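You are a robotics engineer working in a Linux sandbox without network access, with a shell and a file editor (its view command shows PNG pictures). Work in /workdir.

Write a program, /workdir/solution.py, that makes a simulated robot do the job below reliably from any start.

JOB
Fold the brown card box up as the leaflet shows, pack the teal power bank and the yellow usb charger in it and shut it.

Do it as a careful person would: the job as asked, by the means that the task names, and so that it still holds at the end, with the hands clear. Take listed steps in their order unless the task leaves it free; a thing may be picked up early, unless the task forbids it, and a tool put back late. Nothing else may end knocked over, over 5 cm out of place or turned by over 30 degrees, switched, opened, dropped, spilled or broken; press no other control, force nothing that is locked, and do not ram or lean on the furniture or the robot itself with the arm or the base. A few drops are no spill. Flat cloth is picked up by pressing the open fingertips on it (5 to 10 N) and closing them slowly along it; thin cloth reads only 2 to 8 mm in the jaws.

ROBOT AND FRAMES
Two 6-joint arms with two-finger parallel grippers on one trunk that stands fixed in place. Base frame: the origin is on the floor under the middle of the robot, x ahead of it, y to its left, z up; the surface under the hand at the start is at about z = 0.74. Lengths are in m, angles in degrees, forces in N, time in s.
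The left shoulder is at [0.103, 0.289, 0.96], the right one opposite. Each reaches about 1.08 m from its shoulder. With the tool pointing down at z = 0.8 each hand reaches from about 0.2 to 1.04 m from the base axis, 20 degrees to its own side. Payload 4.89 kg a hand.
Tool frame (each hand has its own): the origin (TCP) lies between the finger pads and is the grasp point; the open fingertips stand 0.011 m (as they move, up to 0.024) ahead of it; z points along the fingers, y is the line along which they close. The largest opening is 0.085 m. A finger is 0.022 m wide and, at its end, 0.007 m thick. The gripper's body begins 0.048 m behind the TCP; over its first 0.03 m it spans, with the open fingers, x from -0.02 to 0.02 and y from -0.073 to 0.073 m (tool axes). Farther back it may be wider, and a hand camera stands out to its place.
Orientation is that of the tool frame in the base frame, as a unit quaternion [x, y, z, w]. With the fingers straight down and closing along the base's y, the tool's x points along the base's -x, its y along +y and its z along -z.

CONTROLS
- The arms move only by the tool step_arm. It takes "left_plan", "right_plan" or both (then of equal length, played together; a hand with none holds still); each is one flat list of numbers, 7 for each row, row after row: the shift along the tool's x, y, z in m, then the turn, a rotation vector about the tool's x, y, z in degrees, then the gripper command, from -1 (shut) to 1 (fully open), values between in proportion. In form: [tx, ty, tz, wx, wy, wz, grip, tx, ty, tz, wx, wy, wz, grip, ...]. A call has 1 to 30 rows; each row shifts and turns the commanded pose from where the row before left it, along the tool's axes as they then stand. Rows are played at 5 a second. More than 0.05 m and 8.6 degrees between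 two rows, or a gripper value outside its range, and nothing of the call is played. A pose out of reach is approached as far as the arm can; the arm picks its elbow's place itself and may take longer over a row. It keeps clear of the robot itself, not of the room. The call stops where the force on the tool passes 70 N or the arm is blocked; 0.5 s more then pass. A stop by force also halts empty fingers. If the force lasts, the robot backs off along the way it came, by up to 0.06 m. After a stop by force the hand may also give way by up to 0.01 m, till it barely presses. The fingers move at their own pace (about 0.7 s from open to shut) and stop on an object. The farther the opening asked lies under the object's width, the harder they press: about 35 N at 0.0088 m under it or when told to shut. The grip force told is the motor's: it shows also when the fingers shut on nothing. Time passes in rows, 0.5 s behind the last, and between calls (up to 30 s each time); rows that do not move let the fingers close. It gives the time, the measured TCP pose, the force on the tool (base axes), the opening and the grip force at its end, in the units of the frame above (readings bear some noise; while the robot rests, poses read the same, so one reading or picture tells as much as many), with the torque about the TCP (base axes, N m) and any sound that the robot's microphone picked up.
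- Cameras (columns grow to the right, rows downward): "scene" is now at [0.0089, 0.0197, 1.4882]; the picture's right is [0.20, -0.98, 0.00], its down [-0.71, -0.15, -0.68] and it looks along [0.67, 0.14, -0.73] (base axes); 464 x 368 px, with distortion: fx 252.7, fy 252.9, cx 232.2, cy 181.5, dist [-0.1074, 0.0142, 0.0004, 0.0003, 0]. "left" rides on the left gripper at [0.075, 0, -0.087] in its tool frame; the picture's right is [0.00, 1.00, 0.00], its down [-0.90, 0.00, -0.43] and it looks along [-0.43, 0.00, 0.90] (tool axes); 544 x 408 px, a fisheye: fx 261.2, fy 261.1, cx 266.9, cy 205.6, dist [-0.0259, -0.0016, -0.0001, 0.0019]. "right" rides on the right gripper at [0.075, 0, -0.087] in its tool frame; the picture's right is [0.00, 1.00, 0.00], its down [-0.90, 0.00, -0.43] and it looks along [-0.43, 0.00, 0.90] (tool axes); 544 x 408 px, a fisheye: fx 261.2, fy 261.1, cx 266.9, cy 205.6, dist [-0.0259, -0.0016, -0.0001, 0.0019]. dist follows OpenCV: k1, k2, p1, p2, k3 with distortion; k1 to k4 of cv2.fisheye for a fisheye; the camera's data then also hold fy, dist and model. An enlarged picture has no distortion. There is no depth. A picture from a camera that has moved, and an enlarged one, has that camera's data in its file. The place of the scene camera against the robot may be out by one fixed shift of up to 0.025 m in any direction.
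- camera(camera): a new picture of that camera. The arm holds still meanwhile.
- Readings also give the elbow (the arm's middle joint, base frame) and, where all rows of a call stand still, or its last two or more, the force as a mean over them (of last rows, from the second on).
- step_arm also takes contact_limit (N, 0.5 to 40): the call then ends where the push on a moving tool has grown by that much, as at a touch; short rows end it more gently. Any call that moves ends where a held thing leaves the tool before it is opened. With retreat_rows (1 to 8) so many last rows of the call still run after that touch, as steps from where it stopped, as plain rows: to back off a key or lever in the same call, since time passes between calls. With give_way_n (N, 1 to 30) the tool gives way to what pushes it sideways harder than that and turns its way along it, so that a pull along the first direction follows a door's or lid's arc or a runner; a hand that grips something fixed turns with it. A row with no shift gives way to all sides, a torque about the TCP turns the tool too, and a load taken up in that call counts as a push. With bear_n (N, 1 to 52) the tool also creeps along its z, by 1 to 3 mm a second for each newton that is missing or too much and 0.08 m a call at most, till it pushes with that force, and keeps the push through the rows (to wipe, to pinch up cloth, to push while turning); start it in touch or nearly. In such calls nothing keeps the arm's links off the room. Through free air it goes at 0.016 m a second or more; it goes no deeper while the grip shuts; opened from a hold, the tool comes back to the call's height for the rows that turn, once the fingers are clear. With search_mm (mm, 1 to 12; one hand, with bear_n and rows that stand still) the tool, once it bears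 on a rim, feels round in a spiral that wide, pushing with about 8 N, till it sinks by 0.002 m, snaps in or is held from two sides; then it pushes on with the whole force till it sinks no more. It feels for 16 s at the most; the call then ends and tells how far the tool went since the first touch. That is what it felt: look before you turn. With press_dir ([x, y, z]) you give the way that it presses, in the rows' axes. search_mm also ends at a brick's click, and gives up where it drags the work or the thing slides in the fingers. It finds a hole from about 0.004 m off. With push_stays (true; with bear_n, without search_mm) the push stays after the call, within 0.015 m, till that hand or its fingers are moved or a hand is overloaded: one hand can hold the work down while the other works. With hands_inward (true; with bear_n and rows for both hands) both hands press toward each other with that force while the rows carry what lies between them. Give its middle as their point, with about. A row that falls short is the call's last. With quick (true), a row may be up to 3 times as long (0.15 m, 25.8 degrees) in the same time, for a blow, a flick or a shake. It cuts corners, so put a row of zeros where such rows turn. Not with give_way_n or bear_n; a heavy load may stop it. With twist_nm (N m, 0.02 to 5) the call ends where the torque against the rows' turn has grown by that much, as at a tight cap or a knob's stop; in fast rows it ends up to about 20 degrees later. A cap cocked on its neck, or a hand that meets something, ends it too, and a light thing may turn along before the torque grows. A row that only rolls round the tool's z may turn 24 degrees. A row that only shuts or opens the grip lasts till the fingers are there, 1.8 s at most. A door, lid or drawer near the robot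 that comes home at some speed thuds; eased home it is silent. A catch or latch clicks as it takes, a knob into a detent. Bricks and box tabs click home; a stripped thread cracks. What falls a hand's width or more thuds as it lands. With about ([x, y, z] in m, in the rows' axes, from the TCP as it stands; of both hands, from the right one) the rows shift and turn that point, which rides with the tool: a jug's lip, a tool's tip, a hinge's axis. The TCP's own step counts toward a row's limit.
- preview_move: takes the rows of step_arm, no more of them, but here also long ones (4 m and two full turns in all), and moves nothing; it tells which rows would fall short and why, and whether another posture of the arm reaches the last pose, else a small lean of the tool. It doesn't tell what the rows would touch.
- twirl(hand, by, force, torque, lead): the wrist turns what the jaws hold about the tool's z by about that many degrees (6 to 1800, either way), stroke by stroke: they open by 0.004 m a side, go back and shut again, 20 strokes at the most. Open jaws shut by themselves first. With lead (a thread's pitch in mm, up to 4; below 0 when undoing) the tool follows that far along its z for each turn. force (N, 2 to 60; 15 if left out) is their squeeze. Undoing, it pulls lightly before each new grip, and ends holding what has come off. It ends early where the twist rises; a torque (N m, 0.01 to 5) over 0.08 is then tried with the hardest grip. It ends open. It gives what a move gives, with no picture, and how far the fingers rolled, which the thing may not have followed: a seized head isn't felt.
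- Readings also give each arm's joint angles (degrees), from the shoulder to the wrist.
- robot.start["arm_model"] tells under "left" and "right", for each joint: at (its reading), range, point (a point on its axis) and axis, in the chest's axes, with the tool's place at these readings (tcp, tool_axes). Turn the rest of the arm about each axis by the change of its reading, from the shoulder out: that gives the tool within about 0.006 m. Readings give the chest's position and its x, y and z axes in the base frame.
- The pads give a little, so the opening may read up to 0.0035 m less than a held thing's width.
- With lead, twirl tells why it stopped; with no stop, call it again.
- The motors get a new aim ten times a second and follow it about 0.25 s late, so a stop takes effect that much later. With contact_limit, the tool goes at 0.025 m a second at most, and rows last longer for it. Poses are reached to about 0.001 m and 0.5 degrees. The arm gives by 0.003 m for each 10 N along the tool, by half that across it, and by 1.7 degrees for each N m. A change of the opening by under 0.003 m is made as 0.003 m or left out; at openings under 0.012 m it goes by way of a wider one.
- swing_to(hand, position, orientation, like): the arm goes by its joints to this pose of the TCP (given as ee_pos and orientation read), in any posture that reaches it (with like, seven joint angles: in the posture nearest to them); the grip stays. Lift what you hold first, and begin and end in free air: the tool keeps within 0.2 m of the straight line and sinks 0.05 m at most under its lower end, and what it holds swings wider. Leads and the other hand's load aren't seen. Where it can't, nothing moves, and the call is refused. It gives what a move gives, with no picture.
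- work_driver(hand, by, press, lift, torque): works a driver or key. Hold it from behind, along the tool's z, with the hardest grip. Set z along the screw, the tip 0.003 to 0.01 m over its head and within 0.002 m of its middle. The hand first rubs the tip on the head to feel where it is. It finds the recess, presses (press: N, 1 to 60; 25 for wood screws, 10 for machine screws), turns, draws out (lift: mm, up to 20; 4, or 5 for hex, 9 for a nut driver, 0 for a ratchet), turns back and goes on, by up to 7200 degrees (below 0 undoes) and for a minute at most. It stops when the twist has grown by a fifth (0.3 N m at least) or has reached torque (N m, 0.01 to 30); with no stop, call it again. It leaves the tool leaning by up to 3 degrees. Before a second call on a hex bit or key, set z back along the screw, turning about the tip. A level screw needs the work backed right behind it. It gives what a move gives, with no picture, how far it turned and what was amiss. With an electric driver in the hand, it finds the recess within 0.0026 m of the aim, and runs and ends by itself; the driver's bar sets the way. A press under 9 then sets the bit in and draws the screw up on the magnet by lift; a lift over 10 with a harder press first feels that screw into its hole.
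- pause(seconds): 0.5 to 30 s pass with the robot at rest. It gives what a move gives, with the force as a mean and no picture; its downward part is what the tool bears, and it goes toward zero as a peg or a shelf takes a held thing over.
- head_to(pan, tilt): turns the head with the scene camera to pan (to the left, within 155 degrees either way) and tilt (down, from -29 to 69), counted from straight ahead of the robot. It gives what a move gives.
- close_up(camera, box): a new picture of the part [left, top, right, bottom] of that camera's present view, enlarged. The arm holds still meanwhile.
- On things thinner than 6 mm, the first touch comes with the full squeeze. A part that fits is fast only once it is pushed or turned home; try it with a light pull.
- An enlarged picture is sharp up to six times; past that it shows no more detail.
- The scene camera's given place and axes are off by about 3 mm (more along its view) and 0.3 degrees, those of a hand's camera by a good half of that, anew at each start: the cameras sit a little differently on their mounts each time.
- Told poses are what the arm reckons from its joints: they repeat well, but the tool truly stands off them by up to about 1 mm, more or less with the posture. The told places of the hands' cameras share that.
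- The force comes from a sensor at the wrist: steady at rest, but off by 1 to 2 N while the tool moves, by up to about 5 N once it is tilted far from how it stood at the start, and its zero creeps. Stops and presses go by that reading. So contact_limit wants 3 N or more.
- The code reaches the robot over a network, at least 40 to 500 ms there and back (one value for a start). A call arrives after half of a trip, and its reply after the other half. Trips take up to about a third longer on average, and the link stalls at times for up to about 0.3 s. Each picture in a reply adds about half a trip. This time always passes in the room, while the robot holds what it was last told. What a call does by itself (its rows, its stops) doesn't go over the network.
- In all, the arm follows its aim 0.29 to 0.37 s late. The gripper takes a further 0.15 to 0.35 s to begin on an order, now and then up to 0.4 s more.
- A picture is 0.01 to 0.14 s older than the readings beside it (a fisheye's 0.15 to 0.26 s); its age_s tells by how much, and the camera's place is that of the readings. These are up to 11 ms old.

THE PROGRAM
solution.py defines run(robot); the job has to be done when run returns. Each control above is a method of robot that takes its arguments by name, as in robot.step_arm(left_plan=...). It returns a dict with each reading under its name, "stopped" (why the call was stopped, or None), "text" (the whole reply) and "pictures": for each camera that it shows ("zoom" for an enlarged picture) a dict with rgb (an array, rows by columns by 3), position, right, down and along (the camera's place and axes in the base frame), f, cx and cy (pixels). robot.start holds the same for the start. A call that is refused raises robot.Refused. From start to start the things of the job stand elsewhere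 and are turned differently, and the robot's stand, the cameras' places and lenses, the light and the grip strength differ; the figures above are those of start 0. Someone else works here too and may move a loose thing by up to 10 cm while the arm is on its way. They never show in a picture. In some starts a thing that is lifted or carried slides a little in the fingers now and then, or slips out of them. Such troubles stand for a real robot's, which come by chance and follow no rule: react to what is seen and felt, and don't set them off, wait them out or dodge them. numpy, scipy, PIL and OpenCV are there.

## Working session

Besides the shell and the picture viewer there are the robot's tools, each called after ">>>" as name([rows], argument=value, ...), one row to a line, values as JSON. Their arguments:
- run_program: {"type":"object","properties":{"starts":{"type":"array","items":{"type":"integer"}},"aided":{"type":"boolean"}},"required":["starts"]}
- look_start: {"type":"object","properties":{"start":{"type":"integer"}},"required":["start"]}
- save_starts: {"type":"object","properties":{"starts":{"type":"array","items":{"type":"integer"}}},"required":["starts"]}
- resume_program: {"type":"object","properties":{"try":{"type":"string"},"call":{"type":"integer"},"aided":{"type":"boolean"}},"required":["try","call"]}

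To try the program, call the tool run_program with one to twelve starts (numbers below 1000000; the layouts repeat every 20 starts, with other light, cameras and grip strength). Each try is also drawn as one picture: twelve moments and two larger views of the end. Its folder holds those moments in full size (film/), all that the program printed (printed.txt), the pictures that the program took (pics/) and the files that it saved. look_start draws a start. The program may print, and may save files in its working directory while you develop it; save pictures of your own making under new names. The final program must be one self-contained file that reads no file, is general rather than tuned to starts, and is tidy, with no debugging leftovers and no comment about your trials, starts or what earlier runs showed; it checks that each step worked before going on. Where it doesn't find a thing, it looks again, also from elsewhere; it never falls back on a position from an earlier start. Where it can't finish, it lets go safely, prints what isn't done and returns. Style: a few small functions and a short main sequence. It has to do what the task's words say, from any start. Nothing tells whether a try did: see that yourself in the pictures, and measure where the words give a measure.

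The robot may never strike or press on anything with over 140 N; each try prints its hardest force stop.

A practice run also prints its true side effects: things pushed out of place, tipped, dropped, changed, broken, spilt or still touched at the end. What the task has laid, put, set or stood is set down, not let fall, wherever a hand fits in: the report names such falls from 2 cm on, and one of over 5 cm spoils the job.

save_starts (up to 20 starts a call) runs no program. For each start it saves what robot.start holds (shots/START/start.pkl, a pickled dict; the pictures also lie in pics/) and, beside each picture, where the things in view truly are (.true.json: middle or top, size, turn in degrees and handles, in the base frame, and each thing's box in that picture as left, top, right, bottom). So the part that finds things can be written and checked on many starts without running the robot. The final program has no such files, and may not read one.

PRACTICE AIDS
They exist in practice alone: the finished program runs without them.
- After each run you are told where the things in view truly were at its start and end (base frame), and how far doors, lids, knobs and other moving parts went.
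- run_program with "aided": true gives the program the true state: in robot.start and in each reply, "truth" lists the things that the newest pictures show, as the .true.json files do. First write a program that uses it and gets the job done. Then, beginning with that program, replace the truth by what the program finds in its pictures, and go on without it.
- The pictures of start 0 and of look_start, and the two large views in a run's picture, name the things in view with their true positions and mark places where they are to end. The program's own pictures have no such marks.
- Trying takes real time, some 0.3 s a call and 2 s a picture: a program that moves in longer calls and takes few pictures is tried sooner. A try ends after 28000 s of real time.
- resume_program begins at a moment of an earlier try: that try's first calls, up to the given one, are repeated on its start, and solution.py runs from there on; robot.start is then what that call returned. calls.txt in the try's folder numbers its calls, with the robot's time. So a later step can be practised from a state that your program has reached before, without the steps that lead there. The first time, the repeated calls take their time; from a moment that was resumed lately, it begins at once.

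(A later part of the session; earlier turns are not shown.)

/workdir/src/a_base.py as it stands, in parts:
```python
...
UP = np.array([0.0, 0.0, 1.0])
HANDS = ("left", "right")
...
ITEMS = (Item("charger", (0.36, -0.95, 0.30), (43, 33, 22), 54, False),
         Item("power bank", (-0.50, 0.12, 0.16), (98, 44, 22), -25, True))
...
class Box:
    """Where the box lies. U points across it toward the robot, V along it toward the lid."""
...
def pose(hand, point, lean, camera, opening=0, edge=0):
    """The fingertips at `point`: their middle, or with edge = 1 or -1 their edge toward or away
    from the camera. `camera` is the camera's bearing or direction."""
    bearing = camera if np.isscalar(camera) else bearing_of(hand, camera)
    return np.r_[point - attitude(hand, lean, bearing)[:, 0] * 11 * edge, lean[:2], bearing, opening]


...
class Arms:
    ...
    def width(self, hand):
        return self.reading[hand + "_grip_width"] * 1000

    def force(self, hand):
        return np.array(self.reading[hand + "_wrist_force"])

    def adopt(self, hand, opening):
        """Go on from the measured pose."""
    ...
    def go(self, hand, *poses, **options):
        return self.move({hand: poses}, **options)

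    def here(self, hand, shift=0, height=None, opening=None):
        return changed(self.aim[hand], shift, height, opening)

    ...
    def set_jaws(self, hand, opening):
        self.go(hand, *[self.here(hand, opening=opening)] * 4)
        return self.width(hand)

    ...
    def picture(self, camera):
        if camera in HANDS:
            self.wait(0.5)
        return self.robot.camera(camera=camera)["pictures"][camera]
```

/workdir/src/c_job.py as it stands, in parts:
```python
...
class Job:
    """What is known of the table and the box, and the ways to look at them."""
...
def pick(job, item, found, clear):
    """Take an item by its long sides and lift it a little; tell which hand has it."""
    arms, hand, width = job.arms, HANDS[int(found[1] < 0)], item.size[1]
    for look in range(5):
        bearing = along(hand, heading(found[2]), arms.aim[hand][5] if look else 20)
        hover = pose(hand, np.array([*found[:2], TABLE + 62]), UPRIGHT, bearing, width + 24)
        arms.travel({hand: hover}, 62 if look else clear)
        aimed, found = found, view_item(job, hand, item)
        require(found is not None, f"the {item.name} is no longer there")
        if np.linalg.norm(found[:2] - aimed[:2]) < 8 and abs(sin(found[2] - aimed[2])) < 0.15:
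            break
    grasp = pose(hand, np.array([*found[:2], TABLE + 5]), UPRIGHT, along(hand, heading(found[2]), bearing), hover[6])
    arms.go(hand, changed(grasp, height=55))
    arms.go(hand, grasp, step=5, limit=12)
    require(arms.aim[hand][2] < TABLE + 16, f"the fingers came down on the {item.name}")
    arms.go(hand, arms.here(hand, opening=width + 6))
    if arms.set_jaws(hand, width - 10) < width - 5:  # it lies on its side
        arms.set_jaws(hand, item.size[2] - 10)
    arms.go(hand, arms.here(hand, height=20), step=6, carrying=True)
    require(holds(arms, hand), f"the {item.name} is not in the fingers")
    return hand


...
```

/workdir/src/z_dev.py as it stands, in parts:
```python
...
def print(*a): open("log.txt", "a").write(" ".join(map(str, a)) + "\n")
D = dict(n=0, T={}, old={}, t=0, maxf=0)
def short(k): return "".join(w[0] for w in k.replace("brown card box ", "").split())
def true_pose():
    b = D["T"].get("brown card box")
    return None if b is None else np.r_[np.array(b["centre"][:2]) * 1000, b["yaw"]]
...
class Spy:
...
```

>>> resume_program(try="032_start8", call=228, aided=true)

```text
start 8: the program ran to its end; ended at 949 s after 144 calls; force stops 0; side effects: none; picture: runs/033_start8/film.png
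truly, at the start (base frame, m): brown card box middle [0.512, 0.03, 0.741], turned 146.0 degrees; teal power bank middle [0.478, 0.313, 0.751], turned -130.0 degrees; brown card box inside top [0.511, 0.028, 0.743], turned 146.0 degrees; yellow usb charger middle [0.595, -0.276, 0.751], turned -169.0 degrees; brown card box left back ear middle [0.562, -0.108, 0.741], turned to 0.0 degrees (shut 90.0, open 0.0); brown card box left lid wing middle [0.506, -0.173, 0.741], turned to 0.0 degrees (shut 90.0, open 0.0); brown card box left side middle [0.61, -0.037, 0.741], turned to 0.0 degrees (shut 90.0, open 0.0); brown card box right front ear middle [0.463, 0.17, 0.741], turned to -0.0 degrees (shut 90.0, open 0.0); leaflet middle [0.85, -0.102, 0.873], turned -86.0 degrees; brown card box lid middle [0.418, -0.11, 0.741], turned to -0.0 degrees (shut 90.0, open 0.0); brown card box back wall middle [0.463, -0.042, 0.741], turned to -0.0 degrees (shut 90.0, open 0.0); brown card box inner wall middle [0.589, 0.144, 0.741], turned to 0.0 degrees (shut 90.0, open 0.0); brown card box lid flap middle [0.375, -0.174, 0.741], turned to 0.0 degrees (shut 90.0, open 0.0); brown card box wall top middle [0.574, 0.123, 0.741], turned to -0.0 degrees (shut 90.0, open 0.0); brown card box front wall middle [0.56, 0.102, 0.741], turned to -0.0 degrees (shut 90.0, open 0.0); brown card box left front ear middle [0.66, 0.037, 0.741], turned to -0.0 degrees (shut 90.0, open 0.0)
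truly, at the end (base frame, m): brown card box middle [0.392, 0.055, 0.741], turned 180.0 degrees; teal power bank middle [0.415, 0.056, 0.754], turned 180.0 degrees; brown card box inside top [0.392, 0.053, 0.743], turned 180.0 degrees; yellow usb charger middle [0.338, 0.065, 0.754], turned -91.0 degrees; brown card box wall top middle [0.393, 0.116, 0.787], turned to 89.8 degrees (shut 90.0, open 0.0); brown card box front wall middle [0.393, 0.119, 0.764], turned to 89.3 degrees (shut 90.0, open 0.0); brown card box inner wall middle [0.393, 0.112, 0.764], turned to 89.3 degrees (shut 90.0, open 0.0); brown card box lid flap middle [0.393, 0.107, 0.771], turned to 87.8 degrees (shut 90.0, open 0.0); brown card box lid middle [0.392, 0.047, 0.788], turned to 91.4 degrees (shut 90.0, open 0.0); brown card box left lid wing middle [0.484, 0.05, 0.771], turned to 91.0 degrees (shut 90.0, open 0.0); brown card box left side middle [0.489, 0.054, 0.764], turned to 89.2 degrees (shut 90.0, open 0.0); brown card box right lid wing middle [0.3, 0.051, 0.771], turned to 90.5 degrees (shut 90.0, open 0.0); brown card box right side middle [0.296, 0.055, 0.764], turned to 89.9 degrees (shut 90.0, open 0.0); brown card box left back ear middle [0.463, -0.007, 0.764], turned to 89.3 degrees (shut 90.0, open 0.0); brown card box back wall middle [0.392, -0.011, 0.764], turned to 87.1 degrees (shut 90.0, open 0.0)
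truly, parts that move: brown card box left back ear turns from 90 (shut) to 0 (open) degrees: 0 at the start, 0 to 158.9 on the way, 89.3 at the end; brown card box left lid wing turns from 90 (shut) to 0 (open) degrees: 0 at the start, 0 to 152.5 on the way, 91 at the end; brown card box left side turns from 90 (shut) to 0 (open) degrees: 0 at the start, 0 to 90.1 on the way, 89.2 at the end; brown card box right front ear turns from 90 (shut) to 0 (open) degrees: -0 at the start, -0 to 106.6 on the way, 89.6 at the end; brown card box lid turns from 90 (shut) to 0 (open) degrees: -0 at the start, -0 to 91.5 on the way, 91.4 at the end; brown card box back wall turns from 90 (shut) to 0 (open) degrees: -0 at the start, -0.3 to 90.8 on the way, 87.1 at the end; brown card box inner wall turns from 90 (shut) to 0 (open) degrees: 0 at the start, 0 to 108.3 on the way, 89.3 at the end; brown card box lid flap turns from 90 (shut) to 0 (open) degrees: 0 at the start, 0 to 120.3 on the way, 87.8 at the end
```

```bash
cd /workdir && cat runs/$(ls runs | tail -1)/log.txt | cut -c1-250
```

```text
   [229] fw=89 iw=97 lbe=95 llw=91 rbe=96 rfe=90 rs=90 wt=82
[230] t=591 fold_wing 1 | [ 379. -153.    0.] 
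   [253] lfe=90 ls=89 rlw=152
   [258] rlw=91
   [259] measured (('wing', 1), 88.0) 
[259] t=685 fold_flap | [382. 156. 180.] 
   [280] lf=120
   [284] measured ('flap', 70.0) lf=70
[284] t=747 raise_back | [321. 267. 179.] 
   [297] bw=90 l=8 lf=66
   [305] measured ('back', 46.0) bw=45 l=0
[305] t=804 pack charger | [392.  50. 180.] 
   [315] picked charger 32.800000000000004
   [319] in hand [('yuc', array([-1., 10., -8.]), -90.0, 0)]
   [320] stopped in row 12 (right hand): the force on the tool changed by as much as was asked; the commanded pose now lies on the row's line, as far along as 
   [322] set True [('yuc', array([ -0.,   6., -61.]), -90.0, 0)]
[325] t=844 pack power bank | [392.  50. 180.] 
   [335] picked power bank 44.1
   [339] in hand [('tpb', array([-1.,  2.,  7.]), -180.0, 1), ('yuc', array([-79.,  10., -60.]), -90.0, 0)]
   [343] set True [('tpb', array([ -1.,   1., -61.]), -180.0, 0)]
[346] t=884 shut | [392.  50. 180.] 
   [368] bw=87 iw=89 l=92 lbe=89 lf=88 rbe=89 wt=90
   [372] measured ('lid', 90.0) 
The box is folded, packed and shut.
[372] t=949 end [392.  55. 180.]  | locate err mean [ 0.   0.1 -0.1] sd [0.6 0.4 0.3]
```

```bash
cd /workdir && python3 -c "
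from PIL import Image
im=Image.open('runs/033_start8/film.png'); w,h=im.size; im.crop((0,400,w,h)).resize((w*3//4,(h-400)*3//4)).save('pics/t.png')"; sed -i 's/TABLE + 5\]), UPRIGHT, along/TABLE + 4]), UPRIGHT, along/' src/c_job.py; ./mk
```

```text
(no output)
```

View /workdir/pics/t.png

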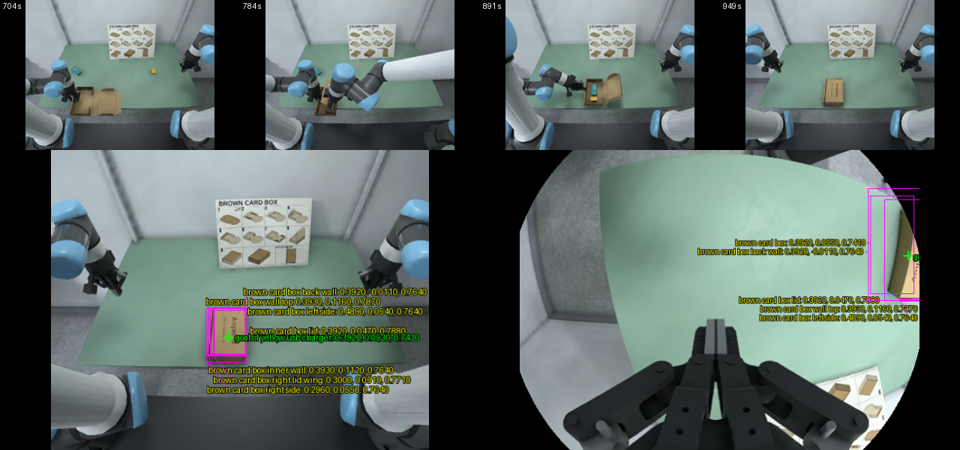

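>>> run_program(starts=[5,18,10,14], aided=true)

```text
start 5: the program ran to its end; ended at 947 s after 404 calls; force stops 0; side effects: none; picture: runs/034_start5/film.png
truly, at the start (base frame, m): brown card box middle [0.738, -0.066, 0.741], turned 168.0 degrees; teal power bank middle [0.741, 0.231, 0.751], turned -123.0 degrees; brown card box inside top [0.737, -0.067, 0.743], turned 168.0 degrees; yellow usb charger middle [0.648, -0.419, 0.751], turned -143.0 degrees; brown card box lid flap middle [0.686, -0.305, 0.741], turned to 0.0 degrees (shut 90.0, open 0.0); brown card box right front ear middle [0.641, 0.047, 0.741], turned to -0.0 degrees (shut 90.0, open 0.0); brown card box lid middle [0.702, -0.23, 0.741], turned to -0.0 degrees (shut 90.0, open 0.0); brown card box left lid wing middle [0.808, -0.256, 0.741], turned to 0.0 degrees (shut 90.0, open 0.0); brown card box inner wall middle [0.767, 0.069, 0.741], turned to 0.0 degrees (shut 90.0, open 0.0); brown card box right lid wing middle [0.595, -0.21, 0.741], turned to 0.0 degrees (shut 90.0, open 0.0); brown card box wall top middle [0.762, 0.044, 0.741], turned to -0.0 degrees (shut 90.0, open 0.0); brown card box front wall middle [0.756, 0.019, 0.741], turned to -0.0 degrees (shut 90.0, open 0.0); brown card box back wall middle [0.719, -0.151, 0.741], turned to -0.0 degrees (shut 90.0, open 0.0); brown card box right side middle [0.621, -0.04, 0.741], turned to 0.0 degrees (shut 90.0, open 0.0); brown card box left back ear middle [0.836, -0.175, 0.741], turned to 0.0 degrees (shut 90.0, open 0.0); brown card box right back ear middle [0.603, -0.125, 0.741], turned to 0.0 degrees (shut 90.0, open 0.0)
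truly, at the end (base frame, m): brown card box middle [0.591, 0.056, 0.741], turned 179.0 degrees; teal power bank middle [0.617, 0.055, 0.754], turned 179.0 degrees; brown card box inside top [0.591, 0.054, 0.743], turned 179.0 degrees; yellow usb charger middle [0.538, 0.066, 0.754], turned -91.0 degrees; brown card box wall top middle [0.592, 0.117, 0.787], turned to 83.1 degrees (shut 90.0, open 0.0); brown card box front wall middle [0.592, 0.12, 0.764], turned to 89.4 degrees (shut 90.0, open 0.0); brown card box lid flap middle [0.591, 0.108, 0.774], turned to 88.8 degrees (shut 90.0, open 0.0); brown card box inner wall middle [0.591, 0.113, 0.765], turned to 95.9 degrees (shut 90.0, open 0.0); brown card box right side middle [0.494, 0.057, 0.764], turned to 90.1 degrees (shut 90.0, open 0.0); brown card box right lid wing middle [0.5, 0.053, 0.773], turned to 92.3 degrees (shut 90.0, open 0.0); brown card box lid middle [0.591, 0.048, 0.789], turned to 90.2 degrees (shut 90.0, open 0.0)
truly, parts that move: brown card box lid flap turns from 90 (shut) to 0 (open) degrees: 0 at the start, 0 to 121.4 on the way, 88.8 at the end; brown card box right front ear turns from 90 (shut) to 0 (open) degrees: -0 at the start, -0 to 144.2 on the way, 89.6 at the end; brown card box lid turns from 90 (shut) to 0 (open) degrees: -0 at the start, -0 to 90.4 on the way, 90.2 at the end; brown card box left lid wing turns from 90 (shut) to 0 (open) degrees: 0 at the start, 0 to 152 on the way, 90.7 at the end; brown card box inner wall turns from 90 (shut) to 0 (open) degrees: 0 at the start, 0 to 109.4 on the way, 95.9 at the end; brown card box right lid wing turns from 90 (shut) to 0 (open) degrees: 0 at the start, 0 to 154.5 on the way, 92.3 at the end; brown card box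 wall top turns from 90 (shut) to 0 (open) degrees: -0 at the start, -0.1 to 97.8 on the way, 83.1 at the end; brown card box front wall turns from 90 (shut) to 0 (open) degrees: -0 at the start, -0 to 91.4 on the way, 89.4 at the end

start 18: the program ran to its end; ended at 576 s after 237 calls; force stops 0; side effects: none; picture: runs/034_start18/film.png
truly, at the start (base frame, m): brown card box middle [0.438, -0.057, 0.741], turned -97.0 degrees; teal power bank middle [0.519, 0.305, 0.751], turned 136.0 degrees; brown card box inside top [0.44, -0.057, 0.743], turned -97.0 degrees; yellow usb charger middle [0.637, -0.293, 0.751], turned -25.0 degrees; brown card box right back ear middle [0.51, -0.185, 0.741], turned to 0.0 degrees (shut 90.0, open 0.0); brown card box right lid wing middle [0.595, -0.184, 0.741], turned to 0.0 degrees (shut 90.0, open 0.0); brown card box right side middle [0.424, -0.175, 0.741], turned to 0.0 degrees (shut 90.0, open 0.0); brown card box back wall middle [0.524, -0.067, 0.741], turned to -0.0 degrees (shut 90.0, open 0.0); brown card box lid middle [0.605, -0.076, 0.741], turned to -0.0 degrees (shut 90.0, open 0.0); brown card box left back ear middle [0.537, 0.052, 0.741], turned to 0.0 degrees (shut 90.0, open 0.0); brown card box left lid wing middle [0.62, 0.032, 0.741], turned to 0.0 degrees (shut 90.0, open 0.0); brown card box right front ear middle [0.336, -0.165, 0.741], turned to -0.0 degrees (shut 90.0, open 0.0); brown card box lid flap middle [0.682, -0.085, 0.741], turned to 0.0 degrees (shut 90.0, open 0.0); brown card box left side middle [0.451, 0.062, 0.741], turned to 0.0 degrees (shut 90.0, open 0.0); brown card box front wall middle [0.352, -0.047, 0.741], turned to -0.0 degrees (shut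 90.0, open 0.0); brown card box wall top middle [0.326, -0.044, 0.741], turned to -0.0 degrees (shut 90.0, open 0.0)
truly, at the end (base frame, m): brown card box middle [0.37, 0.204, 0.742], turned 0.0 degrees; teal power bank middle [0.654, 0.369, 0.751], turned 139.0 degrees; brown card box inside top [0.37, 0.206, 0.743], turned 0.0 degrees; yellow usb charger middle [0.637, -0.293, 0.751], turned -25.0 degrees; brown card box right lid wing middle [0.479, 0.374, 0.746], turned to 0.8 degrees (shut 90.0, open 0.0); brown card box lid middle [0.371, 0.372, 0.745], turned to 1.6 degrees (shut 90.0, open 0.0); brown card box right back ear middle [0.471, 0.29, 0.764], turned to 0.0 degrees (shut 90.0, open 0.0); brown card box lid flap middle [0.371, 0.449, 0.745], turned to -12.6 degrees (shut 90.0, open 0.0); brown card box back wall middle [0.37, 0.291, 0.743], turned to 0.5 degrees (shut 90.0, open 0.0); brown card box right side middle [0.471, 0.203, 0.764], turned to 78.4 degrees (shut 90.0, open 0.0); brown card box left lid wing middle [0.262, 0.376, 0.746], turned to 0.1 degrees (shut 90.0, open 0.0); brown card box left back ear middle [0.27, 0.291, 0.764], turned to 0.0 degrees (shut 90.0, open 0.0); brown card box right front ear middle [0.442, 0.142, 0.769], turned to 87.5 degrees (shut 90.0, open 0.0); brown card box left side middle [0.269, 0.205, 0.764], turned to 79.5 degrees (shut 90.0, open 0.0); brown card box inner wall middle [0.369, 0.132, 0.79], turned to 63.4 degrees (shut 90.0, open 0.0); brown card box front wall middle [0.369, 0.125, 0.759], turned to 49.2 degrees (shut 90.0, open 0.0)
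truly, parts that move: brown card box right back ear turns from 90 (shut) to 0 (open) degrees: 0 at the start, 0 to 0 on the way, 0 at the end; brown card box right lid wing turns from 90 (shut) to 0 (open) degrees: 0 at the start, 0 to 0.8 on the way, 0.8 at the end; brown card box right side turns from 90 (shut) to 0 (open) degrees: 0 at the start, 0 to 131.9 on the way, 78.4 at the end; brown card box back wall turns from 90 (shut) to 0 (open) degrees: -0 at the start, -9.7 to 0.5 on the way, 0.5 at the end; brown card box lid turns from 90 (shut) to 0 (open) degrees: -0 at the start, -12.7 to 1.6 on the way, 1.6 at the end; brown card box left back ear turns from 90 (shut) to 0 (open) degrees: 0 at the start, 0 to 0.2 on the way, 0 at the end; brown card box left lid wing turns from 90 (shut) to 0 (open) degrees: 0 at the start, 0 to 0.1 on the way, 0.1 at the end; brown card box right front ear turns from 90 (shut) to 0 (open) degrees: -0 at the start, -0 to 147.4 on the way, 87.5 at the end

start 10: the program ran to its end; ended at 912 s after 362 calls; force stops 0; side effects: none; picture: runs/034_start10/film.png
truly, at the start (base frame, m): brown card box middle [0.556, 0.03, 0.741], turned -175.0 degrees; teal power bank middle [0.53, 0.348, 0.751], turned -126.0 degrees; brown card box inside top [0.556, 0.029, 0.743], turned -175.0 degrees; yellow usb charger middle [0.786, -0.233, 0.751], turned -98.0 degrees; brown card box lid middle [0.571, -0.137, 0.741], turned to -0.0 degrees (shut 90.0, open 0.0); brown card box right lid wing middle [0.463, -0.15, 0.741], turned to 0.0 degrees (shut 90.0, open 0.0); brown card box lid flap middle [0.578, -0.214, 0.741], turned to 0.0 degrees (shut 90.0, open 0.0); brown card box back wall middle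 [0.564, -0.056, 0.741], turned to -0.0 degrees (shut 90.0, open 0.0); brown card box right back ear middle [0.445, -0.066, 0.741], turned to 0.0 degrees (shut 90.0, open 0.0); brown card box left lid wing middle [0.679, -0.13, 0.741], turned to 0.0 degrees (shut 90.0, open 0.0); brown card box inner wall middle [0.543, 0.168, 0.741], turned to 0.0 degrees (shut 90.0, open 0.0); brown card box left back ear middle [0.682, -0.045, 0.741], turned to 0.0 degrees (shut 90.0, open 0.0); brown card box wall top middle [0.546, 0.143, 0.741], turned to -0.0 degrees (shut 90.0, open 0.0); brown card box left front ear middle [0.666, 0.13, 0.741], turned to -0.0 degrees (shut 90.0, open 0.0); brown card box right side middle [0.437, 0.02, 0.741], turned to 0.0 degrees (shut 90.0, open 0.0); brown card box front wall middle [0.548, 0.117, 0.741], turned to -0.0 degrees (shut 90.0, open 0.0)
truly, at the end (base frame, m): brown card box middle [0.538, 0.058, 0.741], turned 179.0 degrees; teal power bank middle [0.562, 0.058, 0.754], turned 179.0 degrees; brown card box inside top [0.538, 0.056, 0.743], turned 179.0 degrees; yellow usb charger middle [0.483, 0.064, 0.754], turned -91.0 degrees; brown card box wall top middle [0.538, 0.119, 0.787], turned to 81.1 degrees (shut 90.0, open 0.0); brown card box front wall middle [0.538, 0.122, 0.764], turned to 89.4 degrees (shut 90.0, open 0.0); brown card box inner wall middle [0.538, 0.115, 0.765], turned to 97.9 degrees (shut 90.0, open 0.0); brown card box lid flap middle [0.538, 0.11, 0.771], turned to 87.9 degrees (shut 90.0, open 0.0); brown card box right side middle [0.441, 0.059, 0.764], turned to 89.7 degrees (shut 90.0, open 0.0); brown card box right lid wing middle [0.445, 0.054, 0.771], turned to 90.0 degrees (shut 90.0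, open 0.0); brown card box lid middle [0.537, 0.05, 0.788], turned to 91.4 degrees (shut 90.0, open 0.0); brown card box left lid wing middle [0.63, 0.052, 0.771], turned to 88.6 degrees (shut 90.0, open 0.0); brown card box left side middle [0.634, 0.057, 0.764], turned to 88.9 degrees (shut 90.0, open 0.0); brown card box right back ear middle [0.466, -0.003, 0.764], turned to 89.4 degrees (shut 90.0, open 0.0); brown card box back wall middle [0.537, -0.008, 0.764], turned to 87.0 degrees (shut 90.0, open 0.0)
truly, parts that move: brown card box lid turns from 90 (shut) to 0 (open) degrees: -0 at the start, -0 to 91.4 on the way, 91.4 at the end; brown card box right lid wing turns from 90 (shut) to 0 (open) degrees: 0 at the start, 0 to 151.7 on the way, 90 at the end; brown card box lid flap turns from 90 (shut) to 0 (open) degrees: 0 at the start, 0 to 115.2 on the way, 87.9 at the end; brown card box back wall turns from 90 (shut) to 0 (open) degrees: -0 at the start, -0.2 to 90.7 on the way, 87 at the end; brown card box right back ear turns from 90 (shut) to 0 (open) degrees: 0 at the start, 0 to 158.1 on the way, 89.4 at the end; brown card box left lid wing turns from 90 (shut) to 0 (open) degrees: 0 at the start, 0 to 149.4 on the way, 88.6 at the end; brown card box inner wall turns from 90 (shut) to 0 (open) degrees: 0 at the start, 0 to 112 on the way, 97.9 at the end; brown card box left back ear turns from 90 (shut) to 0 (open) degrees: 0 at the start, 0 to 161.9 on the way, 89.4 at the end

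start 14: the program ran to its end; ended at 594 s after 208 calls; force stops 0; side effects: set box flap is still touched; picture: runs/034_start14/film.png
truly, at the start (base frame, m): brown card box middle [0.499, -0.193, 0.741], turned -21.0 degrees; teal power bank middle [0.629, 0.332, 0.751], turned 148.0 degrees; brown card box inside top [0.5, -0.191, 0.743], turned -21.0 degrees; yellow usb charger middle [0.618, -0.399, 0.751], turned -46.0 degrees; brown card box right front ear middle [0.577, -0.32, 0.741], turned to -0.0 degrees (shut 90.0, open 0.0); brown card box lid flap middle [0.589, 0.035, 0.741], turned to 0.0 degrees (shut 90.0, open 0.0); brown card box right side middle [0.61, -0.237, 0.741], turned to 0.0 degrees (shut 90.0, open 0.0); brown card box inner wall middle [0.448, -0.321, 0.741], turned to 0.0 degrees (shut 90.0, open 0.0); brown card box lid middle [0.561, -0.036, 0.741], turned to -0.0 degrees (shut 90.0, open 0.0); brown card box wall top middle [0.458, -0.298, 0.741], turned to -0.0 degrees (shut 90.0, open 0.0); brown card box left lid wing middle [0.461, 0.006, 0.741], turned to 0.0 degrees (shut 90.0, open 0.0); brown card box front wall middle [0.467, -0.274, 0.741], turned to -0.0 degrees (shut 90.0, open 0.0); brown card box right lid wing middle [0.663, -0.074, 0.741], turned to 0.0 degrees (shut 90.0, open 0.0); leaflet middle [0.871, -0.022, 0.873], turned -76.0 degrees; brown card box back wall middle [0.531, -0.112, 0.741], turned to -0.0 degrees (shut 90.0, open 0.0); brown card box right back ear middle [0.641, -0.156, 0.741], turned to 0.0 degrees (shut 90.0, open 0.0)
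truly, at the end (base frame, m): brown card box middle [0.374, -0.194, 0.775], turned -179.0 degrees; teal power bank middle [0.629, 0.332, 0.751], turned 148.0 degrees; brown card box inside top [0.374, -0.194, 0.777], turned -179.0 degrees; yellow usb charger middle [0.618, -0.399, 0.751], turned -46.0 degrees; brown card box lid flap middle [0.378, -0.396, 0.914], turned to 3.3 degrees (shut 90.0, open 0.0); brown card box left lid wing middle [0.486, -0.334, 0.87], turned to 0.3 degrees (shut 90.0, open 0.0); brown card box lid middle [0.377, -0.334, 0.868], turned to 2.2 degrees (shut 90.0, open 0.0); brown card box left back ear middle [0.48, -0.254, 0.839], turned to 0.0 degrees (shut 90.0, open 0.0); brown card box back wall middle [0.376, -0.267, 0.822], turned to 1.4 degrees (shut 90.0, open 0.0); brown card box right lid wing middle [0.268, -0.338, 0.87], turned to 0.1 degrees (shut 90.0, open 0.0); brown card box right back ear middle [0.272, -0.257, 0.839], turned to 0.2 degrees (shut 90.0, open 0.0); brown card box left side middle [0.478, -0.18, 0.793], turned to 70.2 degrees (shut 90.0, open 0.0); brown card box right side middle [0.27, -0.184, 0.793], turned to 70.3 degrees (shut 90.0, open 0.0); brown card box left front ear middle [0.45, -0.124, 0.769], turned to 88.2 degrees (shut 90.0, open 0.0); brown card box inner wall middle [0.373, -0.102, 0.773], turned to 61.9 degrees (shut 90.0, open 0.0); brown card box front wall middle [0.373, -0.117, 0.745], turned to 40.3 degrees (shut 90.0, open 0.0)
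truly, parts that move: brown card box right front ear turns from 90 (shut) to 0 (open) degrees: -0 at the start, -0 to 152.5 on the way, 90 at the end; brown card box lid flap turns from 90 (shut) to 0 (open) degrees: 0 at the start, 0 to 4.3 on the way, 3.3 at the end; brown card box right side turns from 90 (shut) to 0 (open) degrees: 0 at the start, 0 to 129.4 on the way, 70.3 at the end; brown card box inner wall turns from 90 (shut) to 0 (open) degrees: 0 at the start, 0 to 110.1 on the way, 61.9 at the end; brown card box lid turns from 90 (shut) to 0 (open) degrees: -0 at the start, -0 to 2.2 on the way, 2.2 at the end; brown card box wall top turns from 90 (shut) to 0 (open) degrees: -0 at the start, -0 to 89.2 on the way, 49 at the end; brown card box left lid wing turns from 90 (shut) to 0 (open) degrees: 0 at the start, 0 to 0.3 on the way, 0.3 at the end; brown card box front wall turns from 90 (shut) to 0 (open) degrees: -0 at the start, -0 to 91.3 on the way, 40.3 at the end
```

```bash
cd /workdir; cat > lg <<'E'
#!/bin/bash
# ./lg N -> compact logs of the last N runs
for r in $(ls runs | tail -$1); do echo "=== $r"; grep -a -v -E "^   \[[0-9]+\] ([a-z]+=-?[0-9]+ ?)+$|in hand|picked|the force on the tool changed" runs/$r/log.txt | sed -E 's/out of reach, approached as far as the arm can//; s/; the commanded pose.*//' | cut -c1-${2:-170}; done
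E
chmod +x lg; ./lg 4
```

```text
=== 034_start10
[1] t=1 survey | [ 556.   30. -175.] 
   [13] locate err [3.  6.2 0.2] agree 0.96 moved 1
   [21] locate err [2.9 5.4 0.3] agree 0.96 moved 1
   edge [424.7  -0.5] fix [ 10.2  -4.4 -18.6  -0.2] err [-0.5  0.1  0. ]
[22] t=34 make_room | [ 556.   30. -175.] 
   [39] set True [('tpb', array([  1.,   1., -64.]), -126.0, 0)]
[41] t=63 fold_side 1 | [ 556.   30. -175.] 
   [48] dragged [542.  24. 180.] for [ 541.7   25.  -180. ]
   [66] measured (('side', 1), 76.0) 
[66] t=128 fold_side -1 | [543.  24. 180.] 
   [94] measured (('side', -1), 78.0) 
[94] t=211 fold_front_ears | [542. -26.   0.] 
   [115] measured (('front ear', -1), 86.0) (('front ear', 1), 86.0) 
[115] t=280 raise_front | [543. -27.   0.] 
   [140] measured ('front', 48.0) fw=47 iw=1 rfe=87 wt=1
[140] t=342 roll_front | [467. 164.   0.] 
   [159] heard: click, click
[162] t=401 fold_back_ears | [465. 164.   0.] fw=89 iw=98 lfe=90 rfe=90 wt=81
   [191] measured (('back ear', -1), 96.0) (('back ear', 1), 96.0) 
[191] t=485 fold_wing -1 | [530. -60.   0.] 
   [218] measured (('wing', -1), 90.0) 
[218] t=562 fold_wing 1 | [ 530. -155.    0.] 
   [246] measured (('wing', 1), 90.0) 
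[246] t=652 fold_flap | [529. 155. 180.] 
   [271] measured ('flap', 68.0) lf=66
[271] t=711 raise_back | [468. 267. 180.] 
   [292] measured ('back', 46.0) bw=45 l=1
[292] t=767 pack charger | [538.  53. 180.] 
   [313] set True [('yuc', array([  0.,   6., -61.]), -91.0, 0)]
[316] t=811 pack power bank | [538.  53. 180.] 
   [334] set True [('tpb', array([  0.,   2., -61.]), 180.0, 0), ('yuc', array([-78.,   7., -61.]), -91.0, 0)]
[337] t=850 shut | [538.  53. 180.] 
   [362] measured ('lid', 90.0) 
The box is folded, packed and shut.
[362] t=912 end [538.  58. 179.]  | locate err mean [-0.  -0.4 -0.2] sd [1.2 1.5 0.3]
=== 034_start14
[1] t=1 survey | [ 499. -193.  -21.] 
   [13] locate err [ 13.2 -13.4  -0.6] agree 0.96 moved 2
   [21] locate err [ 13.4 -12.9  -0.5] agree 0.96 moved 1
   edge [325.7   3.7] fix [ -0.7   8.5 -18.9  -0. ] err [-0.8 -1.1 -0.3]
[22] t=37 make_room | [ 499. -193.  -21.] 
[23] t=37 fold_side -1 | [ 499. -193.  -21.] 
   [31] dragged [457. -16.   0.] for [442.6 -25.   -0.2]
   [35] locate err [-1.1 -2.3  0.7] agree 1.00 moved 0
   [39] dragged [443. -25.   0.] for [442.6 -25.   -0.2]
   [56] measured (('side', -1), 78.0) 
[56] t=128 fold_side 1 | [444. -25.   0.] 
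   [84] measured (('side', 1), 78.0) 
[84] t=216 fold_front_ears | [445.  23. 180.] 
   [105] measured (('front ear', 1), 86.0) (('front ear', -1), 84.0) 
[105] t=289 raise_front | [445.  23. 180.] 
   [130] measured ('front', 50.0) fw=48 iw=1 lfe=87 wt=1
[130] t=356 roll_front | [ 369. -163.  180.] 
roll front: the tabs did not click home
roll front: the inner wall does not come down
   [194] force 33 1
   [195] force 44 0
   [196] stopped in row 4 (left hand): the held thing left the tool
   [197] force 66 0
   [198] stopped in row 3 (left hand): the held thing left the tool
   [204] the left forearm leant on something, up to 28 N stopped in row 12 (left hand): the arm was blocked (forearm on something outside)
roll front: the arm was stopped (stopped in row 12 (left hand): the arm was blocked (forearm on something outside)
The box is not finished: it got no further than this step: roll front.
[208] t=594 end [ 374. -194. -179.] fw=40 iw=62 l=2 lf=3 lfe=88 ls=70 rfe=90 rs=70 wt=49 | locate err mean [ 0.6 -2.6 -0.1] sd [4.7 3.9 0.3]
=== 034_start18
[1] t=1 survey | [438. -57. -97.] 
   [13] locate err [17.2 11.3  0.2] agree 0.95 moved 4
   [21] locate err [16.5 13.3  0.3] agree 0.95 moved 2
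   edge [325.7   2.4] fix [ -2.3 -10.  -21.   -0.3] err [-0.2  0.6  0.3]
[22] t=32 make_room | [438. -57. -97.] 
   [39] set True [('tpb', array([ -1.,   1., -64.]), 139.0, 0)]
[41] t=58 fold_side 1 | [438. -57. -97.] 
   [49] dragged [421.  27. 176.] for [442.8  25.  179.9]
   [60] dragged [ 446.   24. -180.] for [442.8  25.  179.9]
   [78] measured (('side', 1), 78.0) 
[78] t=145 fold_side -1 | [ 447.   23. -180.] 
   [106] measured (('side', -1), 78.0) 
[106] t=224 fold_front_ears | [444. -23.   0.] 
   [127] measured (('front ear', -1), 86.0) (('front ear', 1), 86.0) 
[127] t=290 raise_front | [444. -23.   0.] 
   [152] measured ('front', 48.0) fw=46 iw=1 rfe=87 wt=1
[152] t=349 roll_front | [369. 163.   0.] 
roll front: the tabs did not click home
roll front: the inner wall does not come down
   [216] force 1 32
   [217] force 1 47
   [218] stopped in row 4 (right hand): the held thing left the tool
roll front: the inner wall does not come down
   [232] stopped in row 3 (right hand): the held thing left the tool
The box is not finished: it got no further than this step: roll front.
[237] t=576 end [370. 204.   0.] fw=49 iw=63 l=2 lf=-13 lfe=104 ls=80 rfe=88 rs=78 wt=45 | locate err mean [ 2.2  1.5 -0.2] sd [5.4 4.  0.4]
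=== 034_start5
[1] t=1 survey | [738. -66. 168.] 
   [13] locate err [24.3 -1.6 -0.2] agree 0.97 moved 4
   [21] locate err [24.5 -1.5 -0.2] agree 0.97 moved 0
   edge [476.5   4.1] fix [-11.6   0.9 -13.1  -0.2] err [-0.1  0.  -0.3]
[22] t=34 make_room | [738. -66. 168.] 
   [39] set True [('yuc', array([  6.,   3., -64.]), -143.0, 0)]
   [57] set True [('tpb', array([  1.,   0., -64.]), -123.0, 0)]
[59] t=89 fold_side 1 | [738. -66. 168.] 
   [67] dragged [588.  39. 177.] for [593.6  25.  179.8]
   [75] dragged [ 596.   22. -180.] for [593.6  25.  179.8]
   [92] measured (('side', 1), 78.0) 
[92] t=167 fold_side -1 | [ 597.   22. -180.] 
   [120] measured (('side', -1), 78.0) 
[120] t=248 fold_front_ears | [595. -25.   0.] 
   [141] measured (('front ear', -1), 86.0) (('front ear', 1), 88.0) 
[141] t=313 raise_front | [596. -25.   0.] 
   [166] measured ('front', 48.0) fw=45 iw=1 lfe=82 rfe=87 wt=1
[166] t=373 roll_front | [520. 164.  -1.] 
   [185] heard: click, click
[188] t=430 fold_back_ears | [520. 162.   0.] fw=89 iw=97 lfe=90 rfe=90
   [215] measured (('back ear', -1), 96.0) (('back ear', 1), 96.0) 
[215] t=507 fold_wing -1 | [580. -60.   0.] 
   [242] measured (('wing', -1), 92.0) 
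[242] t=582 fold_wing 1 | [ 581. -155.   -1.] 
   [270] measured (('wing', 1), 94.0) 
[270] t=670 fold_flap | [584. 155. 180.] 
   [295] measured ('flap', 72.0) lf=70
[295] t=728 raise_back | [519. 267. 180.] 
   [316] measured ('back', 46.0) bw=45 l=1
[316] t=781 pack charger | [591.  51. 180.] 
   [337] set True [('yuc', array([  1.,   8., -61.]), -90.0, 0)]
[340] t=825 pack power bank | [591.  51. 180.] 
   [352] stopped in row 5 (left hand): the held thing left the tool
pack: it slipped out of the fingers
   [376] set True [('tpb', array([  1.,  -0., -61.]), 180.0, 0), ('yuc', array([-77.,  11., -61.]), -90.0, 0)]
[379] t=888 shut | [591.  51. 180.] 
   [404] measured ('lid', 90.0) 
The box is folded, packed and shut.
[404] t=947 end [591.  56. 179.]  | locate err mean [ 1.2 -0.4 -0.1] sd [5.3 0.7 0.3]
```

```bash
cd /workdir && cat > fl <<'E'
#!/bin/bash
# ./fl RUN FROM TO "keys" [L|R] -> chosen crease angles and one hand's readings per call
python3 - "$@" <<'P'
import sys,re
run,a,b,keys=sys.argv[1],int(sys.argv[2]),int(sys.argv[3]),sys.argv[4].split(); side=sys.argv[5] if len(sys.argv)>5 else "LR"
for l in open(f'runs/{run}/full.txt'):
    n=int(l[1:l.index(']')])
    if a<=n<=b:
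        ang=dict(re.findall(r' ([a-z]+)=(-?\d+)',l)); H=re.findall(r'\[[^\[\]]*\]\[[^\[\]]*\][\d.]+',l)
        box=re.search(r'\] (\w+) (\[[^\]]*\])',l)
        print(n,box.group(1)[:4],re.sub(r'\s+',' ',box.group(2)),' '.join(f"{k}={ang.get(k,0)}" for k in keys),*[re.sub(r'\s+',' ',h) for h,s in zip(H,"LR") if s in side])
P
E
chmod +x fl; ./fl 034_start14 131 153 "fw wt iw lfe rfe ls rs" L; echo; ./fl 034_start18 153 175 "fw wt iw lfe rfe ls rs" R; echo;  ./fl 034_start10 141 161 "fw wt iw lfe rfe ls rs" R
```

```text
131 step [ 369. -163. 180.] fw=48 wt=1 iw=1 lfe=87 rfe=90 ls=90 rs=77 [367.6 -10.1 817.6][-0.1 0.1 0.4]0.0
132 step [ 368. -167. -179.] fw=91 wt=80 iw=12 lfe=106 rfe=109 ls=90 rs=88 [ 369. -134.4 810.8][-0.6 2.9 6.5]0.0
133 paus [ 368. -167. -179.] fw=91 wt=84 iw=10 lfe=101 rfe=109 ls=90 rs=89 [ 369.2 -134.2 810.2][-0.3 2.2 4.6]0.0
134 step [ 368. -164. 180.] fw=52 wt=48 iw=2 lfe=87 rfe=91 ls=90 rs=77 [368.1 -34.7 843.6][ 0.1 -0.4 0. ]0.0
135 step [ 369. -164. 180.] fw=52 wt=48 iw=2 lfe=87 rfe=91 ls=90 rs=77 [368.3 -26.9 801.8][-0.7 -0.4 0. ]47.3
136 step [ 368. -165. -180.] fw=79 wt=55 iw=2 lfe=89 rfe=91 ls=90 rs=77 [368.2 -76.4 802.3][-0.6 1. -0.3]47.3
137 step [ 368. -165. -180.] fw=90 wt=62 iw=4 lfe=90 rfe=106 ls=90 rs=79 [ 368.5 -102.8 801.3][0.1 0.6 1. ]53.2
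138 step [ 368. -165. -180.] fw=91 wt=79 iw=7 lfe=90 rfe=111 ls=90 rs=86 [ 368.3 -106.6 789.6][-0.8 0.7 4. ]53.6
139 step [ 368. -165. -180.] fw=91 wt=89 iw=9 lfe=90 rfe=111 ls=90 rs=92 [ 368. -108.7 787.4][0.4 3. 6.8]51.1
140 step [ 368. -165. -180.] fw=91 wt=87 iw=14 lfe=90 rfe=110 ls=90 rs=92 [ 368.4 -110.8 790.6][-2.2 2.2 21.1]46.5
141 step [ 368. -165. -180.] fw=91 wt=62 iw=60 lfe=96 rfe=104 ls=90 rs=92 [ 368.5 -111.2 787.7][-2.2 -1.5 18.5]37.1
142 step [ 368. -164. -180.] fw=88 wt=87 iw=64 lfe=90 rfe=89 ls=90 rs=89 [ 368.3 -109.8 778.1][0.7 2. 3.2]27.3
143 step [ 369. -170. -178.] fw=91 wt=71 iw=109 lfe=90 rfe=90 ls=90 rs=90 [ 368. -111. 775.6][-3.3 14.1 10.4]14.7
144 step [ 369. -167. -179.] fw=91 wt=71 iw=110 lfe=90 rfe=90 ls=90 rs=90 [ 368.4 -107. 776.6][0.3 2.9 2.7]11.2
145 step [ 369. -165. -180.] fw=90 wt=70 iw=110 lfe=90 rfe=90 ls=90 rs=90 [ 368.6 -104.5 776.1][ 1.3 -0.8 0.3]9.1
146 step [ 369. -164. 180.] fw=90 wt=70 iw=108 lfe=90 rfe=90 ls=90 rs=88 [ 368.6 -104.4 776.1][ 0.6 -0.6 0.8]25.2
147 step [ 369. -164. 180.] fw=60 wt=50 iw=64 lfe=88 rfe=87 ls=90 rs=85 [ 368.4 -104. 826. ][-0.4 0.2 -0.1]25.5
148 step [ 368. -164. 180.] fw=53 wt=49 iw=62 lfe=87 rfe=87 ls=90 rs=81 [ 368. -104.4 818.8][-0.9 0.8 3.8]0.0
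149 step [ 369. -164. 180.] fw=52 wt=54 iw=69 lfe=88 rfe=91 ls=90 rs=90 [ 368.2 -104.9 811.2][-3.9 3. 20.4]0.0
150 step [ 368. -164. 180.] fw=51 wt=50 iw=62 lfe=87 rfe=90 ls=90 rs=80 [ 368.2 -104.1 834.3][0.1 0.4 0.1]0.0
151 step [ 368. -164. 180.] fw=51 wt=50 iw=62 lfe=87 rfe=90 ls=90 rs=80 [ 368.1 -103.7 859.1][0.1 0. 0.5]0.0
152 step [ 368. -164. 180.] fw=51 wt=49 iw=61 lfe=84 rfe=90 ls=81 rs=78 [ 368.2 -103.9 859.2][0.3 0.1 0.6]0.0
153 step [ 368. -164. 180.] fw=51 wt=49 iw=61 lfe=84 rfe=90 ls=81 rs=78 [ 368.2 -103.9 859.3][ 0.4 -0.1 0.6]0.0

153 step [369. 163. 0.] fw=46 wt=1 iw=1 lfe=89 rfe=87 ls=79 rs=90 [370.6 5.5 816.5][ 0.3 0.4 -0.2]0.0
154 step [368. 166. -1.] fw=91 wt=56 iw=38 lfe=99 rfe=109 ls=84 rs=90 [371.9 130.1 812.9][-1.5 -5.1 11.8]0.0
155 paus [368. 166. -1.] fw=91 wt=63 iw=37 lfe=98 rfe=98 ls=86 rs=90 [372.4 130.8 810. ][ 0.4 -1.1 5.8]0.0
156 step [369. 164. 0.] fw=52 wt=35 iw=19 lfe=89 rfe=87 ls=80 rs=90 [370.8 30.9 842.1][ 0.4 0.5 -0.3]0.0
157 step [368. 163. 0.] fw=52 wt=35 iw=19 lfe=89 rfe=87 ls=80 rs=90 [371. 23.4 801.7][ 0.5 1.6 -0.2]46.4
158 step [368. 164. 0.] fw=78 wt=41 iw=21 lfe=89 rfe=89 ls=79 rs=90 [371.2 72.9 801.3][1. 0.2 0.2]46.4
159 step [368. 164. 0.] fw=90 wt=46 iw=24 lfe=97 rfe=90 ls=80 rs=90 [372. 99.7 799.7][ 0.7 -0.3 0.6]52.8
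160 step [368. 164. 0.] fw=91 wt=61 iw=32 lfe=98 rfe=90 ls=84 rs=90 [372. 103.2 788.9][ 0.7 -1.4 3.4]53.1
161 step [368. 164. 0.] fw=91 wt=73 iw=35 lfe=96 rfe=91 ls=87 rs=90 [371.7 105.9 784.8][ 0.9 -0.4 3.9]50.4
162 step [368. 164. 0.] fw=90 wt=87 iw=35 lfe=93 rfe=90 ls=89 rs=90 [372. 106.4 780.5][2.1 0.7 3.4]45.1
163 step [368. 164. 0.] fw=88 wt=97 iw=39 lfe=90 rfe=90 ls=90 rs=90 [371.9 105.7 779.6][0.5 3. 3.4]36.0
164 step [368. 163. 0.] fw=88 wt=98 iw=50 lfe=90 rfe=90 ls=90 rs=90 [372.1 107.1 778.2][0.9 3.1 4.2]29.1
165 step [369. 167. -1.] fw=91 wt=68 iw=110 lfe=91 rfe=91 ls=89 rs=90 [371.3 108. 775.6][ -4.4 -11.1 8.1]16.3
166 step [369. 165. -1.] fw=91 wt=69 iw=111 lfe=90 rfe=90 ls=89 rs=90 [371.8 104.8 775.3][ 1.2 -0.7 1.9]11.2
167 step [368. 162. 0.] fw=90 wt=68 iw=112 lfe=90 rfe=90 ls=89 rs=90 [371.7 102. 775.2][ 3.2 4.4 -0.6]9.1
168 step [368. 162. 0.] fw=89 wt=70 iw=98 lfe=90 rfe=90 ls=88 rs=90 [371.6 101. 775.4][1.1 2.1 0.3]25.6
169 step [368. 162. 0.] fw=53 wt=52 iw=62 lfe=86 rfe=87 ls=84 rs=90 [371.3 99.8 825.1][ 0. -0.3 -0.5]25.3
170 step [368. 163. 0.] fw=53 wt=52 iw=62 lfe=86 rfe=87 ls=84 rs=90 [371.1 100.5 816.5][-0.2 0.2 1. ]0.0
171 step [368. 163. 0.] fw=53 wt=56 iw=67 lfe=88 rfe=88 ls=90 rs=90 [371.4 101.1 810.9][-4. -1.7 20.8]0.0
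172 step [368. 163. 0.] fw=52 wt=53 iw=62 lfe=87 rfe=87 ls=84 rs=90 [371.6 100. 832.7][ 0.2 0.1 -0.4]0.0
173 step [368. 163. 0.] fw=52 wt=52 iw=61 lfe=87 rfe=87 ls=82 rs=82 [371.6 100.1 832.7][ 0.2 0.3 -0.4]0.0
174 step [368. 163. 0.] fw=52 wt=52 iw=61 lfe=87 rfe=87 ls=82 rs=82 [371.7 100.1 832.7][ 0. 0.2 -0.3]0.0
175 step [368. 163. 0.] fw=52 wt=52 iw=61 lfe=87 rfe=87 ls=82 rs=82 [371.5 100. 858.4][ 0.4 -0.3 -0.2]0.0

141 step [467. 164. 0.] fw=47 wt=1 iw=1 lfe=88 rfe=87 ls=78 rs=90 [468.4 7.1 818.7][-0.4 0.3 0.2]0.0
142 step [466. 166. -1.] fw=91 wt=68 iw=20 lfe=103 rfe=108 ls=85 rs=90 [469.4 130.9 814.2][-2. -5.7 10.6]0.0
143 paus [466. 166. -1.] fw=91 wt=76 iw=17 lfe=104 rfe=102 ls=88 rs=90 [469.4 131.8 811.4][-0.5 -2.1 5.4]0.0
144 step [466. 164. 0.] fw=52 wt=43 iw=8 lfe=88 rfe=87 ls=78 rs=90 [468.8 31.7 844.1][-0.5 0.8 -0.2]0.0
145 step [466. 163. 0.] fw=52 wt=43 iw=8 lfe=88 rfe=87 ls=78 rs=90 [468.7 24.3 802.2][-0.1 0.5 0.2]46.5
146 step [466. 164. 0.] fw=78 wt=49 iw=8 lfe=88 rfe=89 ls=78 rs=90 [468.7 74.2 803. ][-0.3 -0.7 0.3]46.5
147 step [466. 165. 0.] fw=90 wt=56 iw=10 lfe=102 rfe=90 ls=80 rs=90 [468.9 100.3 801.6][-0.1 -0.3 1.5]50.8
148 step [466. 165. 0.] fw=91 wt=73 iw=14 lfe=105 rfe=90 ls=86 rs=90 [469.1 104.1 790.4][-0.8 -1.4 3.5]53.9
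149 step [466. 165. 0.] fw=91 wt=84 iw=16 lfe=104 rfe=90 ls=90 rs=90 [469.2 105.9 787.6][-1.1 -1.5 4.8]51.1
150 step [466. 165. 0.] fw=90 wt=90 iw=22 lfe=100 rfe=90 ls=92 rs=90 [469.5 107.1 786.6][-2.2 0.6 10. ]45.1
151 step [466. 164. 0.] fw=88 wt=97 iw=35 lfe=90 rfe=90 ls=90 rs=90 [469.7 106.3 782.3][-0.4 1.2 4.6]35.7
152 step [466. 163. 0.] fw=88 wt=98 iw=48 lfe=90 rfe=90 ls=90 rs=90 [469.7 108. 779.8][2.3 3.5 4.1]28.3
153 step [466. 168. -1.] fw=91 wt=69 iw=111 lfe=90 rfe=90 ls=89 rs=90 [468.7 108.8 778.4][ -3.1 -10.7 11.1]13.6
154 step [466. 165. 0.] fw=90 wt=69 iw=111 lfe=90 rfe=90 ls=89 rs=90 [469.4 105. 778.2][-0.3 1.6 3.7]10.9
155 step [466. 163. 0.] fw=90 wt=68 iw=112 lfe=90 rfe=90 ls=89 rs=90 [469.2 101.8 778. ][-0.3 3.6 1.3]9.1
156 step [466. 163. 0.] fw=90 wt=75 iw=104 lfe=90 rfe=90 ls=88 rs=90 [469.3 100.7 777.2][-0.1 0.6 0.2]25.2
157 step [466. 164. 0.] fw=90 wt=75 iw=104 lfe=90 rfe=90 ls=88 rs=90 [469.1 100.5 827.3][-0.4 0.1 -0.5]25.2
158 step [466. 164. 0.] fw=90 wt=76 iw=103 lfe=90 rfe=90 ls=88 rs=90 [469.1 100.5 818.2][-0.1 0.3 0.3]0.0
159 step [466. 164. 0.] fw=91 wt=81 iw=98 lfe=91 rfe=90 ls=89 rs=90 [468.9 102.1 812. ][-3.3 -0.4 20.1]0.0
160 step [466. 164. 0.] fw=89 wt=81 iw=98 lfe=90 rfe=90 ls=89 rs=90 [468.6 101.3 834.7][-0.8 0.6 0. ]0.0
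161 step [465. 164. 0.] fw=89 wt=81 iw=98 lfe=90 rfe=90 ls=89 rs=90 [468.8 101.3 834.8][-0.4 0.2 0.1]0.0
```

```bash
cd /workdir && cat > ex.py <<'E'
"""python3 ex.py RUN STEP CALL FILE : solution that restores the state of that step and runs exp(job) of FILE (resume at CALL)"""
import sys,json,subprocess
run,step,call,f=sys.argv[1:5]
s=[x for x in map(json.loads,open(f'runs/{run}/state.jsonl')) if x['step']==step][0]
open('/tmp/x.py','w').write(f'''
STATE={s!r}
def S(job,tag,keys="fw wt iw lfe rfe ls rs"):
    now={{short(k):t["now"] for k,t in D["T"].items() if "now" in t}}; a=job.arms
    print(tag,*[f"{{k}}={{now.get(k,0):.0f}}" for k in keys.split()],*[f"{{h[0]}}{{a.force(h)}}{{a.width(h):.1f}}" for h in HANDS],true_pose())
'''+open(f).read()+f'''
def run(robot):
    D["n"]={call}; job=Job(Spy(robot)); job.scene=job.arms.picture("scene")
    job.fix=np.array(STATE["fix"]); job.edge=np.array(STATE["edge"]); job.box=Box(*STATE["box"])
    job.folds={{(k if isinstance(k,str) else tuple(k)):v for k,v in STATE["folds"]}}; job.loose=[i for i in ITEMS if i.name in STATE["loose"]]
    for h in HANDS: job.arms.adopt(h,0 if job.arms.width(h)<14 else job.arms.width(h))
    try: exp(job)
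    except Setback as e: print("setback",e)
''')
subprocess.run(['./mk','/tmp/x.py'])
E
cat > /tmp/e1.py <<'E'
def exp(job):
    arms, hand = job.arms, job.box.front_hand
    S(job, "start")
    for k in range(8):
        arms.go(hand, *[arms.here(hand, -2.5 * UP)] * 2); S(job, f"down {2.5*k+2.5} z={arms.reading[hand+'_ee_pos'][2]*1000:.1f}")
        if arms.force(hand)[2] > 52: break
    arms.go(hand, arms.here(hand, height=10), step=4); S(job, "up")
    arms.set_jaws(hand, 25); S(job, "open")
    arms.go(hand, arms.here(hand, height=62)); S(job, "away")
E
python3 ex.py 034_start18 roll_front 167 /tmp/e1.py
```

```text
(no output)
```

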